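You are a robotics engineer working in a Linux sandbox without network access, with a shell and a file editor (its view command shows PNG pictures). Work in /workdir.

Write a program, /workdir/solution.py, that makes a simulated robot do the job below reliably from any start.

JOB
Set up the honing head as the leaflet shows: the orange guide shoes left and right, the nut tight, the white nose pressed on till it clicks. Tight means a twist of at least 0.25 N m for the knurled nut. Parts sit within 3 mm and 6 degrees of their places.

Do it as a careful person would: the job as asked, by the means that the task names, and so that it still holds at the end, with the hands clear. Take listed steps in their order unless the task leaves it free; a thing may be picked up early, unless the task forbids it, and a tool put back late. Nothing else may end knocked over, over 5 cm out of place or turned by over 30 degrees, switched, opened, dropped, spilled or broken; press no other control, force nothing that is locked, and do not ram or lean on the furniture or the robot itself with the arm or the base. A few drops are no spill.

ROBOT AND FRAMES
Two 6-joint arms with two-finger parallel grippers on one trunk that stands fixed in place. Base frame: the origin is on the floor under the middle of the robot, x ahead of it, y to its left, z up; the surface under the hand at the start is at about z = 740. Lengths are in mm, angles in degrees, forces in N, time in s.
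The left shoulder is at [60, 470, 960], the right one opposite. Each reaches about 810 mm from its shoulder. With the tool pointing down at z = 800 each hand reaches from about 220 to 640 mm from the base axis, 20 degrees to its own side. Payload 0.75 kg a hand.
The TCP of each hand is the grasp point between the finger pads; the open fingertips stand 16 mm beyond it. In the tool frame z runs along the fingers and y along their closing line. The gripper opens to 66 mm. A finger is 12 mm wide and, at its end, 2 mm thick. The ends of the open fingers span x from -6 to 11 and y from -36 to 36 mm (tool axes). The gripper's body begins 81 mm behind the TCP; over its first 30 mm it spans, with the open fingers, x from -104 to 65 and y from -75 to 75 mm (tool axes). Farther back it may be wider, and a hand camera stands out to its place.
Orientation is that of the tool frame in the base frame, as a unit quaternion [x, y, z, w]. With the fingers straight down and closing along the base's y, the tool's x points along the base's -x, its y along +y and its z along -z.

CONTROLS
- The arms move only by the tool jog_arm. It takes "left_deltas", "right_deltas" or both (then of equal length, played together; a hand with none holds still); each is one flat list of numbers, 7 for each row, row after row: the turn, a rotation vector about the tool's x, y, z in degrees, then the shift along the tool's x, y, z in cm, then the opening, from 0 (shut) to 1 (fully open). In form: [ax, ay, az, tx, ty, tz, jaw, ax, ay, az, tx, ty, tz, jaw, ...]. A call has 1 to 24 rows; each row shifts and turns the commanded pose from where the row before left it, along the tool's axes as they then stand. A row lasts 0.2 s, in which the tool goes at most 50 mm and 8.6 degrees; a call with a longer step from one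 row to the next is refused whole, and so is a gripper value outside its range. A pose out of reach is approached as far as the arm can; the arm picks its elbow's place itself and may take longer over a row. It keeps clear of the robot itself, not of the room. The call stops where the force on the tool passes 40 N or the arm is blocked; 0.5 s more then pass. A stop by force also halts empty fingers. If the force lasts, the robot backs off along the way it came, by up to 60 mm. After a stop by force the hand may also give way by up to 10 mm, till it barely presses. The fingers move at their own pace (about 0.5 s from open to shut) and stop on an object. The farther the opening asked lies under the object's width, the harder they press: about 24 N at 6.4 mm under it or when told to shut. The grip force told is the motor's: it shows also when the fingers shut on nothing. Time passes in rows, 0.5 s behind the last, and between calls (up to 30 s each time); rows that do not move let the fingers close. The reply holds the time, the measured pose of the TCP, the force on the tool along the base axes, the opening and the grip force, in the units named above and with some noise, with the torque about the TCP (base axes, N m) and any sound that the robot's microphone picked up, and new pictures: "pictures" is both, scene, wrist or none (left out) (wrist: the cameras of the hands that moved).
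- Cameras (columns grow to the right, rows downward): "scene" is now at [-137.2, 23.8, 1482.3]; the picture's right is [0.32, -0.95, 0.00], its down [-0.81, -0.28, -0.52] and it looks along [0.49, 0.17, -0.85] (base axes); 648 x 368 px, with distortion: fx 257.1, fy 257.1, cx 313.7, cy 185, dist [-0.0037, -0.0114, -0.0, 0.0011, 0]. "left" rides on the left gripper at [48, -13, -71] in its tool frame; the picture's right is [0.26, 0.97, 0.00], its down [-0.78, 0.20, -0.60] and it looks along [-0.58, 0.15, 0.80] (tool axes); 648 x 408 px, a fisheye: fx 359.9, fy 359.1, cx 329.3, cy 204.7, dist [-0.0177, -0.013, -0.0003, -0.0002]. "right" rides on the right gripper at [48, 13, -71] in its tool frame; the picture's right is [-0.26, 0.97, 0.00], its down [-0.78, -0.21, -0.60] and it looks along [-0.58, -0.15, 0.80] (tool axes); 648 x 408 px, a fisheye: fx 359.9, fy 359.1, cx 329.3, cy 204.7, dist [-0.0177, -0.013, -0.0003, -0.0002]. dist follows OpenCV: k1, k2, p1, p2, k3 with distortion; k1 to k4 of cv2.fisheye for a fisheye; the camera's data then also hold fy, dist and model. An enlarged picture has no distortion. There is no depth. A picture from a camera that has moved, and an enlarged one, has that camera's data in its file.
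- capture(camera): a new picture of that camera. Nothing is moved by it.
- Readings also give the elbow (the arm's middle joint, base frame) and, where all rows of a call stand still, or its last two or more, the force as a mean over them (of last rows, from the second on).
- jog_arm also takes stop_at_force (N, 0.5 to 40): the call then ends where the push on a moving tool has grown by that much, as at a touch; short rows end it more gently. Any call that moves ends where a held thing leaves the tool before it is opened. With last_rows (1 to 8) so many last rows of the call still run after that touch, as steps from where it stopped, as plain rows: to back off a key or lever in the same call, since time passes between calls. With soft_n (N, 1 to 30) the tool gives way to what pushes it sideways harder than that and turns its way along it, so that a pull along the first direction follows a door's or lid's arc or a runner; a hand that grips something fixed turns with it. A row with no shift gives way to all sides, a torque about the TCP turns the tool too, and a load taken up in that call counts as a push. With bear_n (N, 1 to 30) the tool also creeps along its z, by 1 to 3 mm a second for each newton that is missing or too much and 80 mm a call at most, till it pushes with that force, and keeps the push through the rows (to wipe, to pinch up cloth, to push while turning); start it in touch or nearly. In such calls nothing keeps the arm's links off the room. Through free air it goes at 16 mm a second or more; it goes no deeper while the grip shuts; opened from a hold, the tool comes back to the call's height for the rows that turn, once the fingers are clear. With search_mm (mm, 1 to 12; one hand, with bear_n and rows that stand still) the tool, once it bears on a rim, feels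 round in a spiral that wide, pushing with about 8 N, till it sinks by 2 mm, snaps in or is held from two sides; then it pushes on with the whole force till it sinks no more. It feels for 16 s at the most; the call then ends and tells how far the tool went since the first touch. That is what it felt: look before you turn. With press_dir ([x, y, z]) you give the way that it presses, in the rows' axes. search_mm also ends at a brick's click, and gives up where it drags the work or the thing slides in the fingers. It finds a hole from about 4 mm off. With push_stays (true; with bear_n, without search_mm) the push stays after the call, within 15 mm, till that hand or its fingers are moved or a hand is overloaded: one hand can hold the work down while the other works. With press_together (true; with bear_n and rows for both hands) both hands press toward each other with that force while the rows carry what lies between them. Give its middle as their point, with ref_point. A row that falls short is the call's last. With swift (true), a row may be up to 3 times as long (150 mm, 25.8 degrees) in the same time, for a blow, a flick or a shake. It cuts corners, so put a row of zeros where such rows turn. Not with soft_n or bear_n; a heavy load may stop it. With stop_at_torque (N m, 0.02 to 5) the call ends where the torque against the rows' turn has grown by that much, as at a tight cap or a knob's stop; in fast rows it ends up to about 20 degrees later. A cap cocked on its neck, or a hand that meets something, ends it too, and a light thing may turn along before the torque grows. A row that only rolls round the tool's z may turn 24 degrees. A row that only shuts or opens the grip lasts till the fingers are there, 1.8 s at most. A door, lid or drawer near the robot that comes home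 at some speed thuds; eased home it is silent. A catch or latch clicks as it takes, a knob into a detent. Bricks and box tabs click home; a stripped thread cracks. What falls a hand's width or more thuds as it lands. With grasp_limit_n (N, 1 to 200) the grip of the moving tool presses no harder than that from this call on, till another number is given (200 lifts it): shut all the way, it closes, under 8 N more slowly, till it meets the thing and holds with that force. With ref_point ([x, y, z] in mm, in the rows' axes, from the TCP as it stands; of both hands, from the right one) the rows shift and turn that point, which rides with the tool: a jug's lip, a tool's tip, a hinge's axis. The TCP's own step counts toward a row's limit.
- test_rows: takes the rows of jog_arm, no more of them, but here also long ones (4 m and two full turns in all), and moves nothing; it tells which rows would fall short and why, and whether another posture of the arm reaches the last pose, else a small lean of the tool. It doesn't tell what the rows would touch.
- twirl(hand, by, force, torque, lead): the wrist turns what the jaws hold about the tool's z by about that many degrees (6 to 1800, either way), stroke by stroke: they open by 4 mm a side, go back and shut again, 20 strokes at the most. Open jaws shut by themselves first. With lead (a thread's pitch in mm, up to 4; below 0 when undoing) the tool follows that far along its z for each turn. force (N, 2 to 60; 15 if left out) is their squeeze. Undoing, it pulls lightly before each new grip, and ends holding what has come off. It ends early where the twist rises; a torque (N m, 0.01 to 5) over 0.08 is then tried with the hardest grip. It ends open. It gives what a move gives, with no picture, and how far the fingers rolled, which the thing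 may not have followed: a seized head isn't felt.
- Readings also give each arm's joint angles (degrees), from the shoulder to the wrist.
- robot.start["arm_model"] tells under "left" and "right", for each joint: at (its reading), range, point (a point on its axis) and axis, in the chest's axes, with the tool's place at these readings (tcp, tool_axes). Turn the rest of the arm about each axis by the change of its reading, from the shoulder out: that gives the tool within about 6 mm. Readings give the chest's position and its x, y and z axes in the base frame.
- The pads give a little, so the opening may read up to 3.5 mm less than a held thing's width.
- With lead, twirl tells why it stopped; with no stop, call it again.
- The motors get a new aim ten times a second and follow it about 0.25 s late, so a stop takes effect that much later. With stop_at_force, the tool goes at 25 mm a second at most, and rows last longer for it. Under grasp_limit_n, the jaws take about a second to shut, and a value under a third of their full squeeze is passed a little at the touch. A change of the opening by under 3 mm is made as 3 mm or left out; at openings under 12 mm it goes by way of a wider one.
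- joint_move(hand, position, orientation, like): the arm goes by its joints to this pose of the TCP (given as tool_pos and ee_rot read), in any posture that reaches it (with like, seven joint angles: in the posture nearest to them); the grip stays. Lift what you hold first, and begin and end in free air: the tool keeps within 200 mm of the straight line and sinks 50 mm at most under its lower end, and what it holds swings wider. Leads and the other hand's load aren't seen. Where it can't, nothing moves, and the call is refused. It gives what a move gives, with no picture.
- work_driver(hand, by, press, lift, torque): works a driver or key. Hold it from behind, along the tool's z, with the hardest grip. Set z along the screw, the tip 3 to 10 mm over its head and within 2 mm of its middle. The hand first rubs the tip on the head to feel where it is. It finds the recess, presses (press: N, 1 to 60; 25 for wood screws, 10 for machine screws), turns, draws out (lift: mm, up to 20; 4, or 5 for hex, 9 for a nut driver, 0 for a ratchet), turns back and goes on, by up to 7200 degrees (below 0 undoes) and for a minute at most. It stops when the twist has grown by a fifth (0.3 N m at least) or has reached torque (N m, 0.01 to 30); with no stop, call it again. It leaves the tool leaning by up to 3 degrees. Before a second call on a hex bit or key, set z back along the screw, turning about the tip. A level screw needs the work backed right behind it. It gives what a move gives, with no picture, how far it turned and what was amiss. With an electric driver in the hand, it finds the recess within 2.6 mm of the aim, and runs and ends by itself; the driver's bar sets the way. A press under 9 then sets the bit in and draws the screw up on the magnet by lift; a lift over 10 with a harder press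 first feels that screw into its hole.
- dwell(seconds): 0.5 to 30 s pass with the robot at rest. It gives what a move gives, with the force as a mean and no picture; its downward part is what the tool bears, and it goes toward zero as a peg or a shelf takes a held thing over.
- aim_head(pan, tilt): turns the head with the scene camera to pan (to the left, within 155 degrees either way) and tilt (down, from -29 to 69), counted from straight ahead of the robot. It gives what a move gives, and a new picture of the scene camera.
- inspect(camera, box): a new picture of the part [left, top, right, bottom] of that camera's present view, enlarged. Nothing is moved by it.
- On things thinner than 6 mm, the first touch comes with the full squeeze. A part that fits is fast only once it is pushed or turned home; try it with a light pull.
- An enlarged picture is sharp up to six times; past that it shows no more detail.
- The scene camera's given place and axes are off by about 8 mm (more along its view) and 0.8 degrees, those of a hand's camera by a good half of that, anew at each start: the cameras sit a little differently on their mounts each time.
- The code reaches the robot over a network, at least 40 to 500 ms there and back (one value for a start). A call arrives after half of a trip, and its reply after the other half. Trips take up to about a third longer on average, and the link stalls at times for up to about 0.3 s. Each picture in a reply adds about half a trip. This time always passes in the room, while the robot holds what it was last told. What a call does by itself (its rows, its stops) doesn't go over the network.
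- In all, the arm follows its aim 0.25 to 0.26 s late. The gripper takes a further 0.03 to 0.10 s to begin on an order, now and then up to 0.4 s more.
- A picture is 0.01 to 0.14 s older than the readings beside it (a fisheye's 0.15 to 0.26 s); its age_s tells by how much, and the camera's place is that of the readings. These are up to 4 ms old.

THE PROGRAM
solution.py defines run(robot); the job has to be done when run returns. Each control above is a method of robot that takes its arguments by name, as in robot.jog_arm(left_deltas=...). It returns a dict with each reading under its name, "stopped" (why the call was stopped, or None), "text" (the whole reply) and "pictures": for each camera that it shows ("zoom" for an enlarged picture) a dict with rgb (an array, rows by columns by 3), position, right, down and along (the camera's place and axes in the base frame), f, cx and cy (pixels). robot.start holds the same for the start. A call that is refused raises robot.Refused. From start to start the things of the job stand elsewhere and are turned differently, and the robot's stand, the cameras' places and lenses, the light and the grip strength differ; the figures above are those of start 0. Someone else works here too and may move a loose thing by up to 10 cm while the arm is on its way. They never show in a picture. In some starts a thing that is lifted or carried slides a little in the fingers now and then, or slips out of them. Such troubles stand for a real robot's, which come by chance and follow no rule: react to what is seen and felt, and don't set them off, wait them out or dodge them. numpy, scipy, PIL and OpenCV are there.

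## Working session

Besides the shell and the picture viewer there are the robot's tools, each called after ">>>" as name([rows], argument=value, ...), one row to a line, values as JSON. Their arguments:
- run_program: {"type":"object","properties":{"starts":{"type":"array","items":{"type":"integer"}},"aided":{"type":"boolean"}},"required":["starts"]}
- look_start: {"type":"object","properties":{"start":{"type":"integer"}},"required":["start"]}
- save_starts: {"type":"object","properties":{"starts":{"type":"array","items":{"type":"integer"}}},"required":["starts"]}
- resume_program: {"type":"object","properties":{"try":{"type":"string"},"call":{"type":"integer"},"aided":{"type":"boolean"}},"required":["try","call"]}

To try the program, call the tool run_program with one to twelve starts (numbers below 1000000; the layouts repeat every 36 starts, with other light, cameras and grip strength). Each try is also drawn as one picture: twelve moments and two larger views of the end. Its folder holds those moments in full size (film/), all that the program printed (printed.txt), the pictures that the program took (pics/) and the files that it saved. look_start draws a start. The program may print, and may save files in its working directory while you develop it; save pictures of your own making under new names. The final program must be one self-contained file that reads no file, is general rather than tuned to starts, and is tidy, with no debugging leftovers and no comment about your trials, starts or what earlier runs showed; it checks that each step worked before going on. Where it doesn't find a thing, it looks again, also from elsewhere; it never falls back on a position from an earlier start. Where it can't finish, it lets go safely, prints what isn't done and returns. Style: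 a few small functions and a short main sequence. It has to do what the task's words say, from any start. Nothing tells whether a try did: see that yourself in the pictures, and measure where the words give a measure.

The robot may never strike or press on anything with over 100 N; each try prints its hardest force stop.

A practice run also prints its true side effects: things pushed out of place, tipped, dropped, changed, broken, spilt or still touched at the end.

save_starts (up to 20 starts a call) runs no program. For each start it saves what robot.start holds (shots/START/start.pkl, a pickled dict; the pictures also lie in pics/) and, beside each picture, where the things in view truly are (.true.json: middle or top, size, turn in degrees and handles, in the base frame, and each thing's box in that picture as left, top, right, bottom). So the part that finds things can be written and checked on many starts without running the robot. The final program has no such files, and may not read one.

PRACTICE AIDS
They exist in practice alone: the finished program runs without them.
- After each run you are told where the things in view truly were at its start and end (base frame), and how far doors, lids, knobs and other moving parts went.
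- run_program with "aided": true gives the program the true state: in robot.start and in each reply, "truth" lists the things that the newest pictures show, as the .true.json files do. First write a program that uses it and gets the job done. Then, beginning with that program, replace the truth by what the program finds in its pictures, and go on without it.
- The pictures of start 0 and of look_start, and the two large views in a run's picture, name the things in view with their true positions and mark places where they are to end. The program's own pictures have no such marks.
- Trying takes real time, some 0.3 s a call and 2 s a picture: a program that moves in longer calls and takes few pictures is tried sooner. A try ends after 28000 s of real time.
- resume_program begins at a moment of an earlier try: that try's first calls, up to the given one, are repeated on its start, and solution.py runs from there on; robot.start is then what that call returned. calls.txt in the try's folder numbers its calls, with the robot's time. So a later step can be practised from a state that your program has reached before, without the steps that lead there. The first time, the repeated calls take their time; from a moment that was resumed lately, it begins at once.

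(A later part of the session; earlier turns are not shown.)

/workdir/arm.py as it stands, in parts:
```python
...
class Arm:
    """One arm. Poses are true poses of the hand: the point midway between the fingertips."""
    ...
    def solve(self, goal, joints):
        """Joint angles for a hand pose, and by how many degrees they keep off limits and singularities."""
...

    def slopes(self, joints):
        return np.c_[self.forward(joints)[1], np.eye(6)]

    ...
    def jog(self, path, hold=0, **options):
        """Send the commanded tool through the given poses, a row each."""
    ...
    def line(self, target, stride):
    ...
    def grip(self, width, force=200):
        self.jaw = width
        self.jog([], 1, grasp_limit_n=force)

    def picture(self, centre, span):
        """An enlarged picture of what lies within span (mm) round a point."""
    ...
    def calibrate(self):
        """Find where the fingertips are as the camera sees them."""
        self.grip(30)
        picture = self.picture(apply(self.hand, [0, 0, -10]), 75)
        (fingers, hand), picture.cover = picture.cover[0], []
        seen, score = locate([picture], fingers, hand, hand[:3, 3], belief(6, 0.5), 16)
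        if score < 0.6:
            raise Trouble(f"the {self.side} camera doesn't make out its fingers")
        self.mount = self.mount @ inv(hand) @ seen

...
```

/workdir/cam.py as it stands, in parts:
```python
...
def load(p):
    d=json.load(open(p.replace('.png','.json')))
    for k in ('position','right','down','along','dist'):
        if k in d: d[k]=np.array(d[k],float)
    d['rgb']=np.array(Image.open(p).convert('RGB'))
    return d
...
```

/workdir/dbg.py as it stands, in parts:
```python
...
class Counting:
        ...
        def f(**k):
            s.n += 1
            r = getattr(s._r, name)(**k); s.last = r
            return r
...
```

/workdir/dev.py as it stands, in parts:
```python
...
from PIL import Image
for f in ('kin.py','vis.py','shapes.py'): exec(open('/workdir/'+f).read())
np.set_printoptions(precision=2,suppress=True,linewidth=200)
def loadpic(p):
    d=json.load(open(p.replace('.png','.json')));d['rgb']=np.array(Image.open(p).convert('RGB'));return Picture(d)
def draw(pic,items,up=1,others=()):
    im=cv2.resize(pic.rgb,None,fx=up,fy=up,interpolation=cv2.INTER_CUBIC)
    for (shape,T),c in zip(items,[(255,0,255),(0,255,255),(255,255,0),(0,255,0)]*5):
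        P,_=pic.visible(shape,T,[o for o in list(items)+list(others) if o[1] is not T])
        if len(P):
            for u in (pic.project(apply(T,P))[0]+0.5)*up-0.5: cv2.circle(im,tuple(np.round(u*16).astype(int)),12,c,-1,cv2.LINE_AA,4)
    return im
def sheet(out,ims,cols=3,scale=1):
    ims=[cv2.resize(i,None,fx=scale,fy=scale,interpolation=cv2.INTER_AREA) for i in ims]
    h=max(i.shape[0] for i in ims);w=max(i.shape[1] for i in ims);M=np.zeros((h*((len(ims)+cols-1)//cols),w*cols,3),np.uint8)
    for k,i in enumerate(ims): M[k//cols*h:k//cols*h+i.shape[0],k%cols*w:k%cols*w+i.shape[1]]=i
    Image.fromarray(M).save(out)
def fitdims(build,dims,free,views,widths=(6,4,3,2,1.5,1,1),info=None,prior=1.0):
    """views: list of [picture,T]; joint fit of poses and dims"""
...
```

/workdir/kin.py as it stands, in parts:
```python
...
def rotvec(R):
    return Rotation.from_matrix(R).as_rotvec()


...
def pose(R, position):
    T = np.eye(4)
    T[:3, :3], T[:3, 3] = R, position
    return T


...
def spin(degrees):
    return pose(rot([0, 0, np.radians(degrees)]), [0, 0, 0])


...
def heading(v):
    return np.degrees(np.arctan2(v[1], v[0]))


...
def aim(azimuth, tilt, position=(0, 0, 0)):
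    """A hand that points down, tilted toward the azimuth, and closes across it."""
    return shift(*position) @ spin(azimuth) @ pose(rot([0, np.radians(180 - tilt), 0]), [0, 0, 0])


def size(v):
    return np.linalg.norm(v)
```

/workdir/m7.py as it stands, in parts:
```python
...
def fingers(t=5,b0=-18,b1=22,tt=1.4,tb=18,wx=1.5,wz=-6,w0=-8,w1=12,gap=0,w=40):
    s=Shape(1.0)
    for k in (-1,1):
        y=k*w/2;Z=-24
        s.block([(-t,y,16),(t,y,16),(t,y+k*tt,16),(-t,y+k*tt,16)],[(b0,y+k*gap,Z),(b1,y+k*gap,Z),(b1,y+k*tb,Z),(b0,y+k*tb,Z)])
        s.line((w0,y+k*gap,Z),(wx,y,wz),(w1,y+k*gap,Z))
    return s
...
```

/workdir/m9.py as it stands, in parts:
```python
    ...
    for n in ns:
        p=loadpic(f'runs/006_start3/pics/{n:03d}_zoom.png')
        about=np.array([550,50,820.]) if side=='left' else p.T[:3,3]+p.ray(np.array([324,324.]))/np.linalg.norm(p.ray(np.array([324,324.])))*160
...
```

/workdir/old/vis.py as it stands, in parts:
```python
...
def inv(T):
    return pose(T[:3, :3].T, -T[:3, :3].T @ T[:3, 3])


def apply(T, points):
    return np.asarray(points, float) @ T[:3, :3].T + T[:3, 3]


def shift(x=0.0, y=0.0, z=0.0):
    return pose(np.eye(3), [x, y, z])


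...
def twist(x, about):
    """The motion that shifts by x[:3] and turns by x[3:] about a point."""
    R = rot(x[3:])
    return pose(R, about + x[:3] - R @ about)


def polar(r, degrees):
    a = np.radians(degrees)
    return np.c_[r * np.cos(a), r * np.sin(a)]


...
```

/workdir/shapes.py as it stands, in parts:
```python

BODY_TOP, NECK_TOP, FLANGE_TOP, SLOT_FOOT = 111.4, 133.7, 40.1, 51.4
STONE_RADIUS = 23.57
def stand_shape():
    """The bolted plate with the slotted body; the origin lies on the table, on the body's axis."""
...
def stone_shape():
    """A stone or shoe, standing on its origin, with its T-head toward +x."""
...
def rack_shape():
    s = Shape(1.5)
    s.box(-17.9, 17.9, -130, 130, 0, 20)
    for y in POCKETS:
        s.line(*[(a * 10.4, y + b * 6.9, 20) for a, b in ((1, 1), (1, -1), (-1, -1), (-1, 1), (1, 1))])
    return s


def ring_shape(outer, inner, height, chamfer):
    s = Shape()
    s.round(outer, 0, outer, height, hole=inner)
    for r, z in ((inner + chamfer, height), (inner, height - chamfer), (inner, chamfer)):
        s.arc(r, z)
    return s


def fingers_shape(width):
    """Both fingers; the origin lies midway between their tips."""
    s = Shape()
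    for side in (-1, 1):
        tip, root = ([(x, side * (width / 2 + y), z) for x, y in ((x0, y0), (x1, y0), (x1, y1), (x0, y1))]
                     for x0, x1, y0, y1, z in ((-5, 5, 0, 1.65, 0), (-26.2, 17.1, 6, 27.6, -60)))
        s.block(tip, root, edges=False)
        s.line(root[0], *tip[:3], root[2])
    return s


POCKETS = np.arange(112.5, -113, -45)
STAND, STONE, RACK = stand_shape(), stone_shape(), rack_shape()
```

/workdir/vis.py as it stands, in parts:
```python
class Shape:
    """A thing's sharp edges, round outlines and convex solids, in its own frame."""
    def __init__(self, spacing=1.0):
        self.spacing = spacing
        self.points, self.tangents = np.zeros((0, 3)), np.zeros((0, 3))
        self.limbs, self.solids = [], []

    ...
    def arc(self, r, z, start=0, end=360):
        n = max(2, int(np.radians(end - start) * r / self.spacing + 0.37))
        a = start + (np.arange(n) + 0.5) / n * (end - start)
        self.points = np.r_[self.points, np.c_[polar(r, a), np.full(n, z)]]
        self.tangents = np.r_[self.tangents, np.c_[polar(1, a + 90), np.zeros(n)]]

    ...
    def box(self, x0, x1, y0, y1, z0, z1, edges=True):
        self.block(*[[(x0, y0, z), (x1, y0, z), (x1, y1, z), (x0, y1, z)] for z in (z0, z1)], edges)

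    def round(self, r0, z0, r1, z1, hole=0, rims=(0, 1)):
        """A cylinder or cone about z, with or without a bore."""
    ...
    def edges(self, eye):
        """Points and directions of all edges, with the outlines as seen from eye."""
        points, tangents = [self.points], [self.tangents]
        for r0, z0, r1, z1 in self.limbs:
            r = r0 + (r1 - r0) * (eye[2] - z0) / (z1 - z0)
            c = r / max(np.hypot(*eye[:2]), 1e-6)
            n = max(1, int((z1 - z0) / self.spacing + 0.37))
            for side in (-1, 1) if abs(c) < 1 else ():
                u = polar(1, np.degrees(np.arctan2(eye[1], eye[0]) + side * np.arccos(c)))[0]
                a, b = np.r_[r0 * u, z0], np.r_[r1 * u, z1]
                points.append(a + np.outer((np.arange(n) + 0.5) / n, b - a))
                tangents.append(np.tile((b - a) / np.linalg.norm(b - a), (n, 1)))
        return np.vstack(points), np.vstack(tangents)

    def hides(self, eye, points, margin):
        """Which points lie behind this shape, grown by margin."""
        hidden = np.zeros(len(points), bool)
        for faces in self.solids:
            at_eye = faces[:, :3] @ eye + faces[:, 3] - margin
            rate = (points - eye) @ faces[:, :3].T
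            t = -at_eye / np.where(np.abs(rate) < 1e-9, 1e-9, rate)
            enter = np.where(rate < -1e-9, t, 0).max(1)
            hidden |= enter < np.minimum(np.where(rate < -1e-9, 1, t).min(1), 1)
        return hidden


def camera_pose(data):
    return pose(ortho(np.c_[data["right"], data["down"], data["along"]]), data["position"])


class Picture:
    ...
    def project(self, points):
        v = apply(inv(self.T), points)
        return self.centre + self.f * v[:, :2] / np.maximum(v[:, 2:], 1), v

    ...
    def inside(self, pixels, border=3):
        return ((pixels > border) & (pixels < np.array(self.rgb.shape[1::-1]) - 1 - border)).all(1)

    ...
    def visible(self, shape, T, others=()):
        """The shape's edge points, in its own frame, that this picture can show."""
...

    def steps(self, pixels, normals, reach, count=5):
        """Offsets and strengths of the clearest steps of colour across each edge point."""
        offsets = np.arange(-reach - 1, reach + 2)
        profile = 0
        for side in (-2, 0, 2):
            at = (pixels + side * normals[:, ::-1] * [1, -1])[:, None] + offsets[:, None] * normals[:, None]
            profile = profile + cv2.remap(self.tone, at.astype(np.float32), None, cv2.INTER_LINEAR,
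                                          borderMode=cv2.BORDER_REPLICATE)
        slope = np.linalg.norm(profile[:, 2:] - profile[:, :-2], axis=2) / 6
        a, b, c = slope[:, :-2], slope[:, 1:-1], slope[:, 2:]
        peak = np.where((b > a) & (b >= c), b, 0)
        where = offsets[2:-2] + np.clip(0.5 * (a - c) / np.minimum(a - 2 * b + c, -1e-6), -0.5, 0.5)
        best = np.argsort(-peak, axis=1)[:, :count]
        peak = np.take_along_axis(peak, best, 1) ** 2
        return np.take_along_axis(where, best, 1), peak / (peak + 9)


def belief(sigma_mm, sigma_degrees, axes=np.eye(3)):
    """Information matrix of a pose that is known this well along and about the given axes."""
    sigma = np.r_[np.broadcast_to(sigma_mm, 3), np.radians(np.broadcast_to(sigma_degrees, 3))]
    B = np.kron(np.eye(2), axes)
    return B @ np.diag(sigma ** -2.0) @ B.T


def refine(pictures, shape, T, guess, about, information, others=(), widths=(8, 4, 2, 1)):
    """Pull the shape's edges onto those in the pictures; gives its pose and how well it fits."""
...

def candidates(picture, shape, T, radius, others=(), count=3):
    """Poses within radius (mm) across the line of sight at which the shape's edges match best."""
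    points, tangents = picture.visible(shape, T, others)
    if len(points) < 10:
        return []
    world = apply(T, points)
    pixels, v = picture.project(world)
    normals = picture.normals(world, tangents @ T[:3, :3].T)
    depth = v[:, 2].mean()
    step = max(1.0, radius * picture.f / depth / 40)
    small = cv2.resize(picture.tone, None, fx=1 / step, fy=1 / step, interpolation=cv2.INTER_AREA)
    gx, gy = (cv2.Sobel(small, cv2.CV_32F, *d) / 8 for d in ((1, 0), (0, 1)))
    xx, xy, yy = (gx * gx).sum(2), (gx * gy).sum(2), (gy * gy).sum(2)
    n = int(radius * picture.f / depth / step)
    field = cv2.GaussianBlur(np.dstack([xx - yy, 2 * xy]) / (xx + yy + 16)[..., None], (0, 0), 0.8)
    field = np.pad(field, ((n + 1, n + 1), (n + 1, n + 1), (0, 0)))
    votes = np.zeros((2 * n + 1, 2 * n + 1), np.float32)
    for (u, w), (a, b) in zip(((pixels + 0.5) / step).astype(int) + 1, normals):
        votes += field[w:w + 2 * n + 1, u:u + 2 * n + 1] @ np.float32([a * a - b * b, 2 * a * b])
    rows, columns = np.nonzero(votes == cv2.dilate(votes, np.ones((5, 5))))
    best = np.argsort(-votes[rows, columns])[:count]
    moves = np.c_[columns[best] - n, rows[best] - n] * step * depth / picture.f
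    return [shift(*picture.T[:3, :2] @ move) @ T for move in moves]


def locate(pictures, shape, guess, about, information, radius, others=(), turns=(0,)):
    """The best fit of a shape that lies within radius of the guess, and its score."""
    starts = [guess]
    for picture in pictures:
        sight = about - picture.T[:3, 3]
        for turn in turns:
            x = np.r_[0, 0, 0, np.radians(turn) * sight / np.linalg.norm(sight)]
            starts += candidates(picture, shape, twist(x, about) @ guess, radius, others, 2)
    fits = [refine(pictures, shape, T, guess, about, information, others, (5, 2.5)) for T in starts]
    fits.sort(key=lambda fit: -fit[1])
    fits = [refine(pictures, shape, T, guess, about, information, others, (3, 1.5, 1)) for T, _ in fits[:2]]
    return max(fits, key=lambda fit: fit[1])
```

View /workdir/v/b.png

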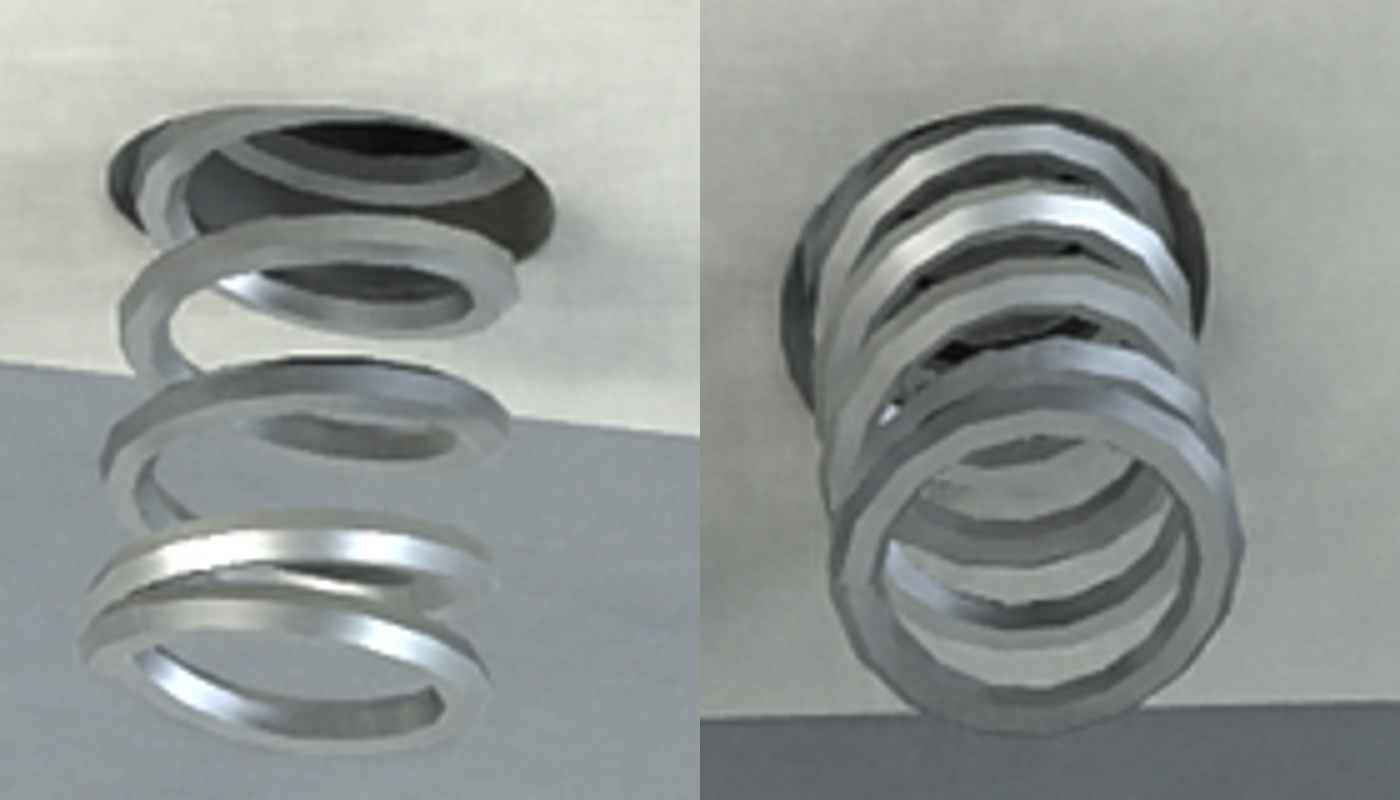

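```bash
cd /workdir && python3 - <<'EOF'
s=open('vis.py').read()
a=s.index('def candidates');b=s.index('def locate')
s=s[:a]+'''def candidates(picture, shape, T, axes, radius, others=(), count=2):
    """Poses, shifted by up to radius (mm) along two axes, at which the shape's edges match best."""
    points, tangents = picture.visible(shape, T, others)
    if len(points) < 10:
        return []
    every = len(points) // 150 + 1
    world = apply(T, points[::every])
    normals = picture.normals(world, tangents[::every] @ T[:3, :3].T)
    pixel = picture.project(world)[1][:, 2].mean() / picture.f
    step = max(pixel, min(radius / 30, 2.0))
    n = int(radius / step)
    field = picture.edge_field(step / pixel)
    P = np.c_[picture.f * np.eye(3, 2), [*picture.centre, 1]] @ inv(picture.T)[:3]
    votes = 0
    for point, (a, b) in zip(world - n * step * axes.sum(1), normals):
        H = np.c_[step * P[:, :3] @ axes, P @ [*point, 1]]
        seen = cv2.warpPerspective(field, H, (2 * n + 1,) * 2, flags=cv2.WARP_INVERSE_MAP)
        votes = votes + seen[..., 0] * float(a * a - b * b) + seen[..., 1] * float(2 * a * b)
    rows, columns = np.nonzero((votes == cv2.dilate(votes, np.ones((5, 5)))) & (votes > 0))
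    best = np.argsort(-votes[rows, columns])[:count]
    return [shift(*axes @ move) @ T for move in step * (np.c_[columns[best], rows[best]] - n)]


'''+s[b:]
s=s.replace("starts += candidates(picture, shape, twist(x, about) @ guess, radius, others, 2)","starts += candidates(picture, shape, twist(x, about) @ guess, picture.T[:3, :2], radius, others)")
s=s.replace('''    def steps(self''','''    def edge_field(self, scale):
        """Strength and doubled direction of the edges that show at a scale of so many pixels."""
        tone = cv2.GaussianBlur(self.tone, (0, 0), 0.4 * scale)
        gx, gy = (cv2.Sobel(tone, cv2.CV_32F, *d) * (scale / 8) for d in ((1, 0), (0, 1)))
        xx, xy, yy = (gx * gx).sum(2), (gx * gy).sum(2), (gy * gy).sum(2)
        return cv2.GaussianBlur(np.dstack([xx - yy, 2 * xy]) / (xx + yy + 16)[..., None], (0, 0), 0.8 * scale)

    def colour(self, points):
        """The colour at some points, as a multiple of the table's."""
        pixels = self.project(points)[0]
        u, v = pixels[self.inside(pixels)].round().astype(int).T
        table = np.median(self.rgb[::4, ::4], axis=(0, 1))
        return (np.median(self.rgb[v, u], axis=0) + 4) / (table + 4) if len(u) else np.ones(3)

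    def steps(self''')
s=s.replace("self.limbs, self.solids = [], []","self.limbs, self.wires, self.solids = [], [], []")
s=s.replace('''        return np.vstack(points), np.vstack(tangents)
''','''        for middle, radius in self.wires:
            along = np.gradient(middle, axis=0)
            across = np.cross(along, middle - eye)
            across *= radius / np.linalg.norm(across, axis=1, keepdims=True)
            points += [middle + across, middle - across]
            tangents += [along / np.linalg.norm(along, axis=1, keepdims=True)] * 2
        return np.vstack(points), np.vstack(tangents)
''')
open('vis.py','w').write(s)
EOF
cat > m10.py <<'EOF'
exec(open('dev.py').read())
import inspect
def hold(a=20.1,b=45.7,h=30.5,R=8.1,z1=51,r=5,H=66,dy=22.5,hole=8.7,sr=6.7,sw=.85,top=49.2,pitch=6,ph=0,dx=0):
    s=Shape(1.0);s.box(-a,a,-b,b,0,h)
    c=Shape(1.0);c.round(R,h,R,z1,rims=(1,));c.round(r,z1,r,H)
    for y in (-dy,dy):
        k=Shape(1.0);k.arc(hole,h);s.points=np.r_[s.points,k.points+[dx,y,0]];s.tangents=np.r_[s.tangents,k.tangents]
    A=np.arange(0,360,8.);s.wires.append((np.c_[polar(sr,A)+[dx,dy],0*A+top],sw))
    A=np.arange(0,1000,8.);s.wires.append((np.c_[polar(sr,ph*10-A)+[dx,dy],top-A/360*pitch],sw))
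    e0=s.edges
    def edges(eye):
        p,t=e0(eye);p2,t2=c.edges(eye-[dx,-dy,0]);return np.r_[p,p2+[dx,-dy,0]],np.r_[t,t2]
    s.edges=edges
    return s
D={k:v.default for k,v in inspect.signature(hold).parameters.items()}
pics=[loadpic(f'runs/006_start3/pics/{n:03d}_zoom.png') for n in (19,22)]
G=shift(620,240,740);S=hold(**D)
V=[[p,locate([p],S,G,G[:3,3],belief(15,3),20,turns=(-3,0,3))[0]] for p in pics]
print([(round(np.mean([refine([p],hold(**{**D,'ph':ph}),T,T,T[:3,3],belief(.01,.01),widths=(1,))[1] for p,T in V]),3),ph) for ph in range(0,36,3)])
D['ph']=max(range(0,36,3),key=lambda ph:np.mean([refine([p],hold(**{**D,'ph':ph}),T,T,T[:3,3],belief(.01,.01),widths=(1,))[1] for p,T in V]))
D=fitdims(hold,D,[k for k in D if k not in('dy',)],V,widths=(4,3,2,1.5,1,1))
for p,T in V: print(T[:3,3],np.degrees(rotvec(T[:3,:3])))
sheet('v/a.png',[draw(p,[(hold(**D),T)],2)[100:1000] for p,T in V],2,0.7)
EOF
python3 m10.py
```

```text
[(np.float64(0.669), 0), (np.float64(0.64), 3), (np.float64(0.643), 6), (np.float64(0.653), 9), (np.float64(0.648), 12), (np.float64(0.635), 15), (np.float64(0.637), 18), (np.float64(0.65), 21), (np.float64(0.653), 24), (np.float64(0.65), 27), (np.float64(0.662), 30), (np.float64(0.686), 33)]
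{'a': 20.35, 'b': 45.91, 'h': 30.22, 'R': 8.13, 'z1': 50.89, 'r': 5.03, 'H': 66.14, 'dy': 22.5, 'hole': 8.76, 'sr': 6.65, 'sw': 0.93, 'top': 49.53, 'pitch': 5.92, 'ph': 35.59, 'dx': 0.12} [0.71 0.79]
[624.98 241.24 733.5 ] [ 1.58  1.28 -1.37]
[620.63 242.04 734.53] [ 0.83  1.73 -1.61]
```

View /workdir/v/a.png

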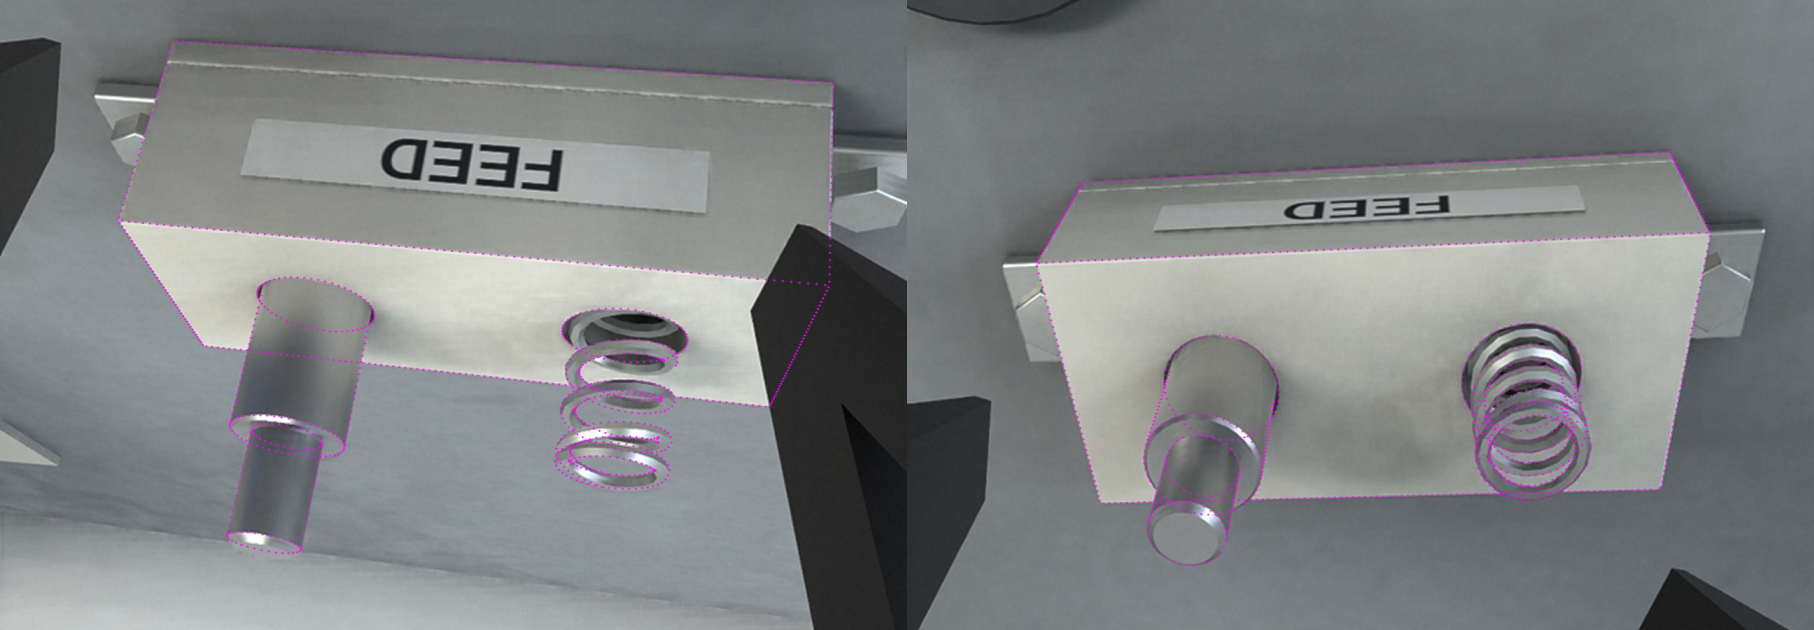

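```bash
cd /workdir && python3 - <<'EOF'
s=open('shapes.py').read()
a=s.index('def fingers_shape')
s=s[:a]+'''def holder_shape():
    s = Shape()
    s.box(-20.2, 20.2, -45.6, 45.6, 0, 30)
    for y in HOLES:
        s.line(*np.c_[polar(8.7, np.arange(0, 361, 10)) + [0, y], [30] * 37])
    return s


def spring_shape():
    s = Shape()
    a = np.arange(0, 361, 10)
    s.wires += [(np.c_[polar(6.6, a), np.full(len(a), z)], 0.9) for z in (0.9, 45.1)]
    a = np.arange(0, 2701, 10)
    s.wires.append((np.c_[polar(6.6, -a), 45.1 - 44.2 * a / a[-1]], 0.9))
    return s


def cone_shape():
    s = Shape()
    s.round(3, 0, 8.05, 16, rims=(0,))
    s.round(8.05, 16, 8.05, 46.6)
    s.round(5, 46.6, 5, 61.7)
    return s


def nose_shape():
    s = Shape()
    s.round(13, 0, 13, 17.4)
    s.round(13, 17.4, 7, 25.8, rims=(1,))
    return s


'''+s[a:s.index('POCKETS = ')]+'''POCKETS, HOLES = np.arange(112.5, -113, -45), (-22.4, 22.4)
STAND, STONE, RACK, HOLDER = stand_shape(), stone_shape(), rack_shape(), holder_shape()
BLACK, RED, NUT = ring_shape(29.75, 25, 10, 1.2), ring_shape(29, 12.35, 10, 1.4), ring_shape(19.7, 12, 13, 1.15)
SPRING, CONE, NOSE = spring_shape(), cone_shape(), nose_shape()
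'''
open('shapes.py','w').write(s)
EOF
cat > m11.py <<'EOF'
exec(open('dev.py').read());import time
def circ(r,z): return np.c_[polar(r,np.arange(0,360,20)),[z]*18]
TH=[('stand',STAND,circ(40,9.6),(-20,-10,0,10,20)),('rack',RACK,[(-14,y,20) for y in range(-120,121,10)],(-10,-5,0,5,10)),('holder',HOLDER,circ(9,30),(-20,-10,0,10,20)),
('lower keeper ring',BLACK,circ(27.5,10),(0,)),('upper keeper ring',RED,circ(21,10),(0,)),('knurled nut',NUT,circ(16,13),(0,)),('pilot nose',NOSE,circ(5,25),(0,))]
for st in (0,1,2,4,5,6,7,8,9,10):
    p=loadpic(sorted(glob.glob(f'runs/011_start{st}/pics/*zoom.png'))[2]);print(st,p.f,p.T[:3,3])
    tr={t['name']:np.array(t['centre']) for t in json.load(open(f'shots/{st}/pics/000_scene.true.json'))['things']}
    tr.update(stand=np.array([550,50,0]),rack=np.array([580,-200,0]),holder=np.array([620,240,0]))
    for name,S,skin,yaws in TH:
        t=time.time();fits=[]
        for yaw in yaws:
            for T in candidates(p,S,shift(460,0,740)@spin(yaw),np.eye(3,2)*[.55,1],440,count=3):
                T,sc=refine([p],S,T,T,T[:3,3],belief([10,10,3],[.3,.3,6]),(),(2,1,1));fits.append((sc,T))
        fits.sort(key=lambda f:-f[0]);sc,T=fits[0];o=next((f for f in fits if size(f[1][:2,3]-T[:2,3])>20),(0,T))
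        print(f'   {name[:12]:12} {sc:.2f} (2nd {o[0]:.2f})',(T[:3,3]-np.r_[tr.get(name,T[:3,3]*0)[:2],740]).round(),round(heading(T[:,0]),1),p.colour(apply(T,skin)),f'{time.time()-t:.1f}s')
        if name=='rack' and st<3: print('      ',[p.colour(apply(T,[(-9.3,y+d,z) for d in(-2,0,2) for z in (35,45,55)])) for y in POCKETS[3:5]])
EOF
python3 m11.py
```

```text
0 593.1 [-123.2   -0.2 1494.1]
   stand        0.83 (2nd 0.46) [ 2. -4. -4.] 0.1 [0.54 0.66 0.86] 0.8s
   rack         0.82 (2nd 0.66) [ 2. -2. -5.] 0.1 [1.38 1.32 1.2 ] 0.7s
       [array([0.71, 0.93, 0.75]), array([1.3 , 0.74, 0.31])]
   holder       0.85 (2nd 0.70) [ 4. -4. -6.] -0.3 [1.45 1.41 1.32] 0.6s
   lower keeper 0.81 (2nd 0.67) [ 0. -5. -1.] 5.3 [0.49 0.48 0.5 ] 0.1s
   upper keeper 0.92 (2nd 0.69) [-0. -6. -0.] 1.9 [1.23 0.38 0.31] 0.1s
   knurled nut  0.91 (2nd 0.53) [-1. -1. -1.] 10.8 [1.25 1.03 0.47] 0.1s
   pilot nose   0.82 (2nd 0.75) [-0. -1. -2.] -8.1 [1.63 1.58 1.49] 0.1s
1 696.6 [-123.2    0.  1494.2]
   stand        0.85 (2nd 0.49) [-6.  9. -1.] 0.2 [0.56 0.69 0.94] 0.9s
   rack         0.77 (2nd 0.60) [-4.  8. -3.] 0.1 [1.5  1.45 1.34] 0.7s
       [array([0.67, 0.88, 0.7 ]), array([1.23, 0.7 , 0.31])]
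   holder       0.89 (2nd 0.61) [-2. 11. -4.] 0.5 [1.39 1.35 1.25] 0.6s
   lower keeper 0.85 (2nd 0.62) [-6.  9. -1.] 3.8 [0.41 0.4  0.42] 0.1s
   upper keeper 0.93 (2nd 0.65) [-6.  9. -1.] 6.0 [1.01 0.32 0.25] 0.1s
   knurled nut  0.94 (2nd 0.62) [-6.  8. -1.] 6.8 [1.18 0.95 0.4 ] 0.1s
   pilot nose   0.83 (2nd 0.75) [-5.  7. -1.] 0.1 [1.57 1.54 1.45] 0.1s
2 664.9 [-123.2   -0.1 1494.3]
   stand        0.83 (2nd 0.48) [10. -6. -2.] 0.7 [0.57 0.67 0.85] 0.9s
   rack         0.78 (2nd 0.61) [12. -6.  0.] 0.8 [1.4  1.35 1.27] 0.7s
       [array([0.65, 0.85, 0.66]), array([1.26, 0.68, 0.29])]
   holder       0.89 (2nd 0.60) [10. -4. -5.] 1.3 [1.4  1.36 1.26] 0.6s
   lower keeper 0.82 (2nd 0.63) [ 7. -9. -1.] 5.2 [0.46 0.46 0.47] 0.1s
   upper keeper 0.92 (2nd 0.61) [ 6. -7. -0.] 1.8 [1.18 0.36 0.27] 0.1s
   knurled nut  0.90 (2nd 0.51) [11. -6. -1.] 10.2 [1.27 1.02 0.42] 0.1s
   pilot nose   0.86 (2nd 0.77) [13. -6. -1.] -0.0 [1.62 1.58 1.48] 0.1s
4 664.0 [-123.3    0.  1493.9]
   stand        0.84 (2nd 0.55) [-4.  1. -3.] 0.4 [0.56 0.68 0.91] 0.9s
   rack         0.83 (2nd 0.65) [ 0.  1. -3.] 0.9 [1.44 1.39 1.29] 0.7s
   holder       0.86 (2nd 0.68) [-3.  1. -7.] 1.4 [1.35 1.29 1.21] 0.6s
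   lower keeper 0.88 (2nd 0.65) [-7. -3. -1.] 5.1 [0.41 0.4  0.41] 0.1s
   upper keeper 0.93 (2nd 0.69) [-8. -5. -0.] 1.5 [1.1  0.34 0.27] 0.1s
   knurled nut  0.92 (2nd 0.61) [-2.  1. -1.] 3.9 [1.24 1.   0.41] 0.1s
   pilot nose   0.86 (2nd 0.75) [ 0.  0. -1.] -2.8 [1.61 1.57 1.48] 0.1s
5 661.8 [-123.4   -0.1 1494. ]
   stand        0.83 (2nd 0.23) [ 10. -18.   2.] -0.1 [0.55 0.66 0.85] 0.9s
   rack         0.78 (2nd 0.64) [  8. -20.   9.] 0.1 [1.39 1.35 1.26] 0.7s
   holder       0.93 (2nd 0.62) [ 15. -14.  -2.] 0.6 [1.4  1.36 1.26] 0.6s
   lower keeper 0.85 (2nd 0.64) [  8. -17.   1.] 0.0 [0.48 0.48 0.5 ] 0.1s
   upper keeper 0.91 (2nd 0.59) [ 10. -16.  -1.] 5.1 [1.24 0.38 0.3 ] 0.1s
   knurled nut  0.91 (2nd 0.56) [ 10. -17.  -2.] 0.7 [1.36 1.09 0.45] 0.1s
   pilot nose   0.85 (2nd 0.73) [ 15. -23.   0.] -0.0 [1.69 1.62 1.52] 0.1s
6 753.6 [-123.3    0.  1494.1]
   stand        0.83 (2nd 0.49) [ 4.  5. -3.] 0.4 [0.54 0.66 0.91] 0.9s
   rack         0.80 (2nd 0.64) [ 8.  6. -4.] 0.8 [1.47 1.44 1.31] 0.7s
   holder       0.85 (2nd 0.67) [ 7.  6. -8.] 1.4 [1.4  1.35 1.26] 0.6s
   lower keeper 0.88 (2nd 0.61) [ 2.  3. -0.] 2.3 [0.4  0.4  0.41] 0.1s
   upper keeper 0.92 (2nd 0.67) [-0.  1. -0.] -1.5 [1.   0.3  0.25] 0.1s
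   knurled nut  0.92 (2nd 0.69) [ 4.  4. -1.] -5.4 [1.19 0.96 0.39] 0.1s
   pilot nose   0.88 (2nd 0.72) [ 8.  5. -1.] -0.9 [1.62 1.57 1.46] 0.1s
7 708.3 [-123.3   -0.1 1494. ]
   stand        0.84 (2nd 0.40) [-12.   7.   0.] 0.8 [0.57 0.67 0.88] 0.9s
   rack         0.82 (2nd 0.62) [-9.  7.  1.] 0.8 [1.35 1.3  1.22] 0.7s
   holder       0.91 (2nd 0.63) [-11.  10.  -3.] 1.3 [1.4  1.35 1.26] 0.6s
   lower keeper 0.86 (2nd 0.62) [-14.   5.  -0.] 0.0 [0.51 0.5  0.51] 0.1s
   upper keeper 0.93 (2nd 0.68) [-13.   7.  -1.] 4.2 [1.18 0.36 0.28] 0.1s
   knurled nut  0.92 (2nd 0.55) [-9.  5. -1.] -8.0 [1.32 1.06 0.44] 0.1s
   pilot nose   0.87 (2nd 0.72) [-8.  5.  0.] 0.0 [1.6  1.55 1.47] 0.1s
8 653.2 [-123.3    0.  1494. ]
   stand        0.81 (2nd 0.41) [ 5. -3. -6.] -0.3 [0.56 0.69 0.87] 0.9s
   rack         0.80 (2nd 0.62) [ 4. -1. -6.] -0.1 [1.34 1.3  1.21] 0.7s
   holder       0.87 (2nd 0.66) [ 7. -4. -8.] 0.0 [1.45 1.41 1.32] 0.6s
   lower keeper 0.80 (2nd 0.63) [ 3. -4. -1.] 7.9 [0.45 0.44 0.45] 0.1s
   upper keeper 0.92 (2nd 0.71) [ 2. -8. -0.] 1.8 [1.22 0.37 0.29] 0.1s
   knurled nut  0.89 (2nd 0.52) [ 2.  1. -1.] 2.7 [1.34 1.09 0.45] 0.1s
   pilot nose   0.84 (2nd 0.72) [ 1.  0. -2.] -2.5 [1.67 1.63 1.52] 0.1s
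9 690.3 [-123.3    0.2 1494.1]
   stand        0.81 (2nd 0.36) [ 1. 11. -5.] 1.2 [0.55 0.67 0.89] 0.9s
   rack         0.78 (2nd 0.60) [ 9. 14. -7.] 1.4 [1.41 1.37 1.29] 0.7s
   holder       0.84 (2nd 0.59) [ 0. 13. -9.] 1.8 [1.38 1.34 1.25] 0.6s
   lower keeper 0.87 (2nd 0.55) [-3.  6. -0.] 3.0 [0.46 0.45 0.46] 0.1s
   upper keeper 0.91 (2nd 0.66) [-6.  3. -0.] 2.4 [1.13 0.35 0.26] 0.1s
   knurled nut  0.89 (2nd 0.47) [ 2.  8. -1.] -2.5 [1.28 1.03 0.43] 0.1s
   pilot nose   0.82 (2nd 0.65) [ 2. 12. -2.] -1.9 [1.66 1.62 1.53] 0.1s
10 739.1 [-123.2    0.1 1494.1]
   stand        0.81 (2nd 0.40) [-18. -13.  -6.] -0.4 [0.56 0.69 0.9 ] 0.9s
   rack         0.79 (2nd 0.60) [-18. -12.  -6.] 0.2 [1.43 1.37 1.27] 0.7s
   holder       0.86 (2nd 0.57) [-15. -14. -10.] 0.1 [1.38 1.34 1.25] 0.6s
   lower keeper 0.88 (2nd 0.55) [-18. -12.  -0.] 1.0 [0.46 0.45 0.46] 0.1s
   upper keeper 0.91 (2nd 0.67) [-21. -18.  -0.] 2.5 [1.08 0.34 0.27] 0.1s
   knurled nut  0.89 (2nd 0.59) [-21. -10.  -0.] 2.0 [1.23 1.   0.42] 0.1s
   pilot nose   0.84 (2nd 0.70) [-17. -10.  -2.] -1.8 [1.56 1.54 1.46] 0.1s
```

```bash
cd /workdir && python3 - <<'EOF'
s=open('vis.py').read()
s=s.replace('''    def hides(self''','''    def distance(self, points):
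        """About how far the nearest of some points is from this shape."""
        return min([(points @ faces[:, :3].T + faces[:, 3]).max(1).min() for faces in self.solids] or [np.inf])

    def hides(self''')
open('vis.py','w').write(s)
s=open('shapes.py').read()
s=s.replace('''POCKETS, HOLES =''','''def palm_shape():
    """The gripper's body and its camera, in the same frame as the fingers."""
    s = Shape(15)
    s.box(-109, 60, -75, 75, -127, -97)
    s.box(30, 62, -35, 35, -97, -77)
    return s


POCKETS, HOLES =''').replace("SPRING, CONE, NOSE = spring_shape(), cone_shape(), nose_shape()","SPRING, CONE, NOSE, PALM = spring_shape(), cone_shape(), nose_shape(), palm_shape()")
s=s.replace("BODY_TOP, NECK_TOP, FLANGE_TOP, SLOT_FOOT","TABLE = 740.0\nBODY_TOP, NECK_TOP, FLANGE_TOP, SLOT_FOOT")
open('shapes.py','w').write(s)
s=open('arm.py').read()
s=s.replace('''        seen, score = locate([picture], fingers, hand, hand[:3, 3], belief(6, 0.5), 16)
''','''        guesses = [shift(*depth * picture.T[:3, 2]) @ hand for depth in (-8, 0, 8)]
        seen, score = best(locate([picture], fingers, T, T[:3, 3], belief(6, 0.5), 16) for T in guesses)
''').replace('''        self.grip(30)
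''','''        self.grip(30)
        self.jog([], 2)
''').replace("if score < 0.6:","if score < 0.8:")
s=s.replace('''    def slopes(self''','''    def room(self, *goals):
        """By how many degrees the joints keep off limits and singularities at all these poses."""
        rooms = []
        for goal in goals:
            way = goal[:3, 3] - 216 * goal[:3, 2] - self.shoulder
            if size(way) > 612:
                return 612 - size(way) - 20
            waist = self.rest[0] + self.axes[0, 2] * (heading(way) - heading(self.points[4] - self.shoulder))
            roll = (heading(goal[:, 1]) - 90 - heading(way) + 180) % 360 - 180
            rooms.append(self.solve(goal, np.array([waist, 35, 75, 0, 60, -roll]))[1])
        return min(rooms)

    def slopes(self''')
open('arm.py','w').write(s)
s=open('vis.py').read()
s=s.replace('''def locate(''','''def best(fits):
    return max(fits, key=lambda fit: fit[1], default=(None, 0.0))


def locate(''').replace('''    fits = [refine(pictures, shape, T, guess, about, information, others, (3, 1.5, 1)) for T, _ in fits[:2]]
    return max(fits, key=lambda fit: fit[1])''','''    return best(refine(pictures, shape, T, guess, about, information, others, (3, 1.5, 1)) for T, _ in fits[:2])''')
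open('vis.py','w').write(s)
EOF
cat > m12.py <<'EOF'
exec(open('dev.py').read());exec(open('arm.py').read());import time
class R: start=pickle.load(open('shots/3/start.pkl','rb'))
L,Rr=Arm(R,'left'),Arm(R,'right')
for A,T in ((L,aim(-40,25,[550,50,880])),(L,aim(0,35,[550,26,910])),(L,aim(-85,25,[530,136,870])),(Rr,aim(0,25,[575,-88,795])),(Rr,aim(60,40,[480,-70,965])),(Rr,aim(110,25,[380,-80,795])),(Rr,aim(-50,25,[380,-80,795])),(L,aim(-30,30,[380,-80,795])),(L,aim(-20,25,[380,180,745]))):
    t=time.time();r=A.room(T);print(A.side,round(r,1),A.solve(T,A.joints),round(time.time()-t,4))
EOF
python3 m12.py
python3 - <<'EOF'
exec(open('/workdir/dev.py').read())
for st,k in ((5,0),(8,1)):
    p=loadpic(sorted(glob.glob(f'/workdir/runs/011_start{st}/pics/*zoom.png'))[k]);s=pickle.load(open(f'/workdir/shots/{st}/start.pkl','rb'));side=('left','right')[k]
    hand=p.T@inv(camera_pose(s['pictures'][side]))@pose(Rotation.from_quat(s[side+'_ee_rot']).as_matrix(),s[side+'_tool_pos'])@shift(5,0,16)
    for d in (-8,0,8):
        T=shift(*d*p.T[:3,2])@hand;F,sc=locate([p],fingers_shape(30),T,T[:3,3],belief(6,.5),16);print(d,sc,(inv(hand)@F)[:3,3])
EOF
```

```text
left 22.4 (array([40.71, 47.55, 50.25, -0.36, 57.25,  0.8 ]), np.float64(22.448421702099232)) 0.0021
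left 14.2 (array([ 50.18,  54.22,  35.26, -28.14,  68.93,  55.35]), np.float64(14.263336653564238)) 0.0025
left 30.4 (array([ 28.2 ,  39.58,  66.97,  23.72,  61.33, -66.13]), np.float64(30.423107252012194)) 0.0031
right 12.7 (array([ 41.72,  57.27,  48.07, -19.54,  57.08,  49.82]), np.float64(12.73150152330144)) 0.0017
right 29.8 (array([ 38.77,  21.27,  85.04,  22.28,  37.84, -34.55]), np.float64(29.835197593079208)) 0.0019
right 34.3 (array([ 41.44,  35.7 ,  90.24,  31.39,  48.94, -88.46]), np.float64(34.30413639020185)) 0.0024
right 23.8 (array([ 59.92,  46.18,  69.91, -24.32,  74.35, 118.68]), np.float64(23.821216584656405)) 0.0017
left 18.4 (array([ 65.2 ,  51.56,  61.05, -24.11,  44.79,  49.02]), np.float64(18.4418157817802)) 0.002
left 6.8 (array([ 47.53,  28.04, 119.81, -49.64,  14.83,  73.93]), np.float64(6.828914403163608)) 0.0026
-8 0.9713828152045697 [ 6.64  3.42 -8.79]
0 0.662325218466127 [3.43 3.49 0.05]
8 0.6481005087407952 [1.99 3.53 4.03]
-8 0.9768272050049619 [ 3.29  1.   -8.73]
0 0.9766286187220498 [ 3.28  1.   -8.72]
8 0.5190720523194826 [-2.91  1.55  5.52]
```

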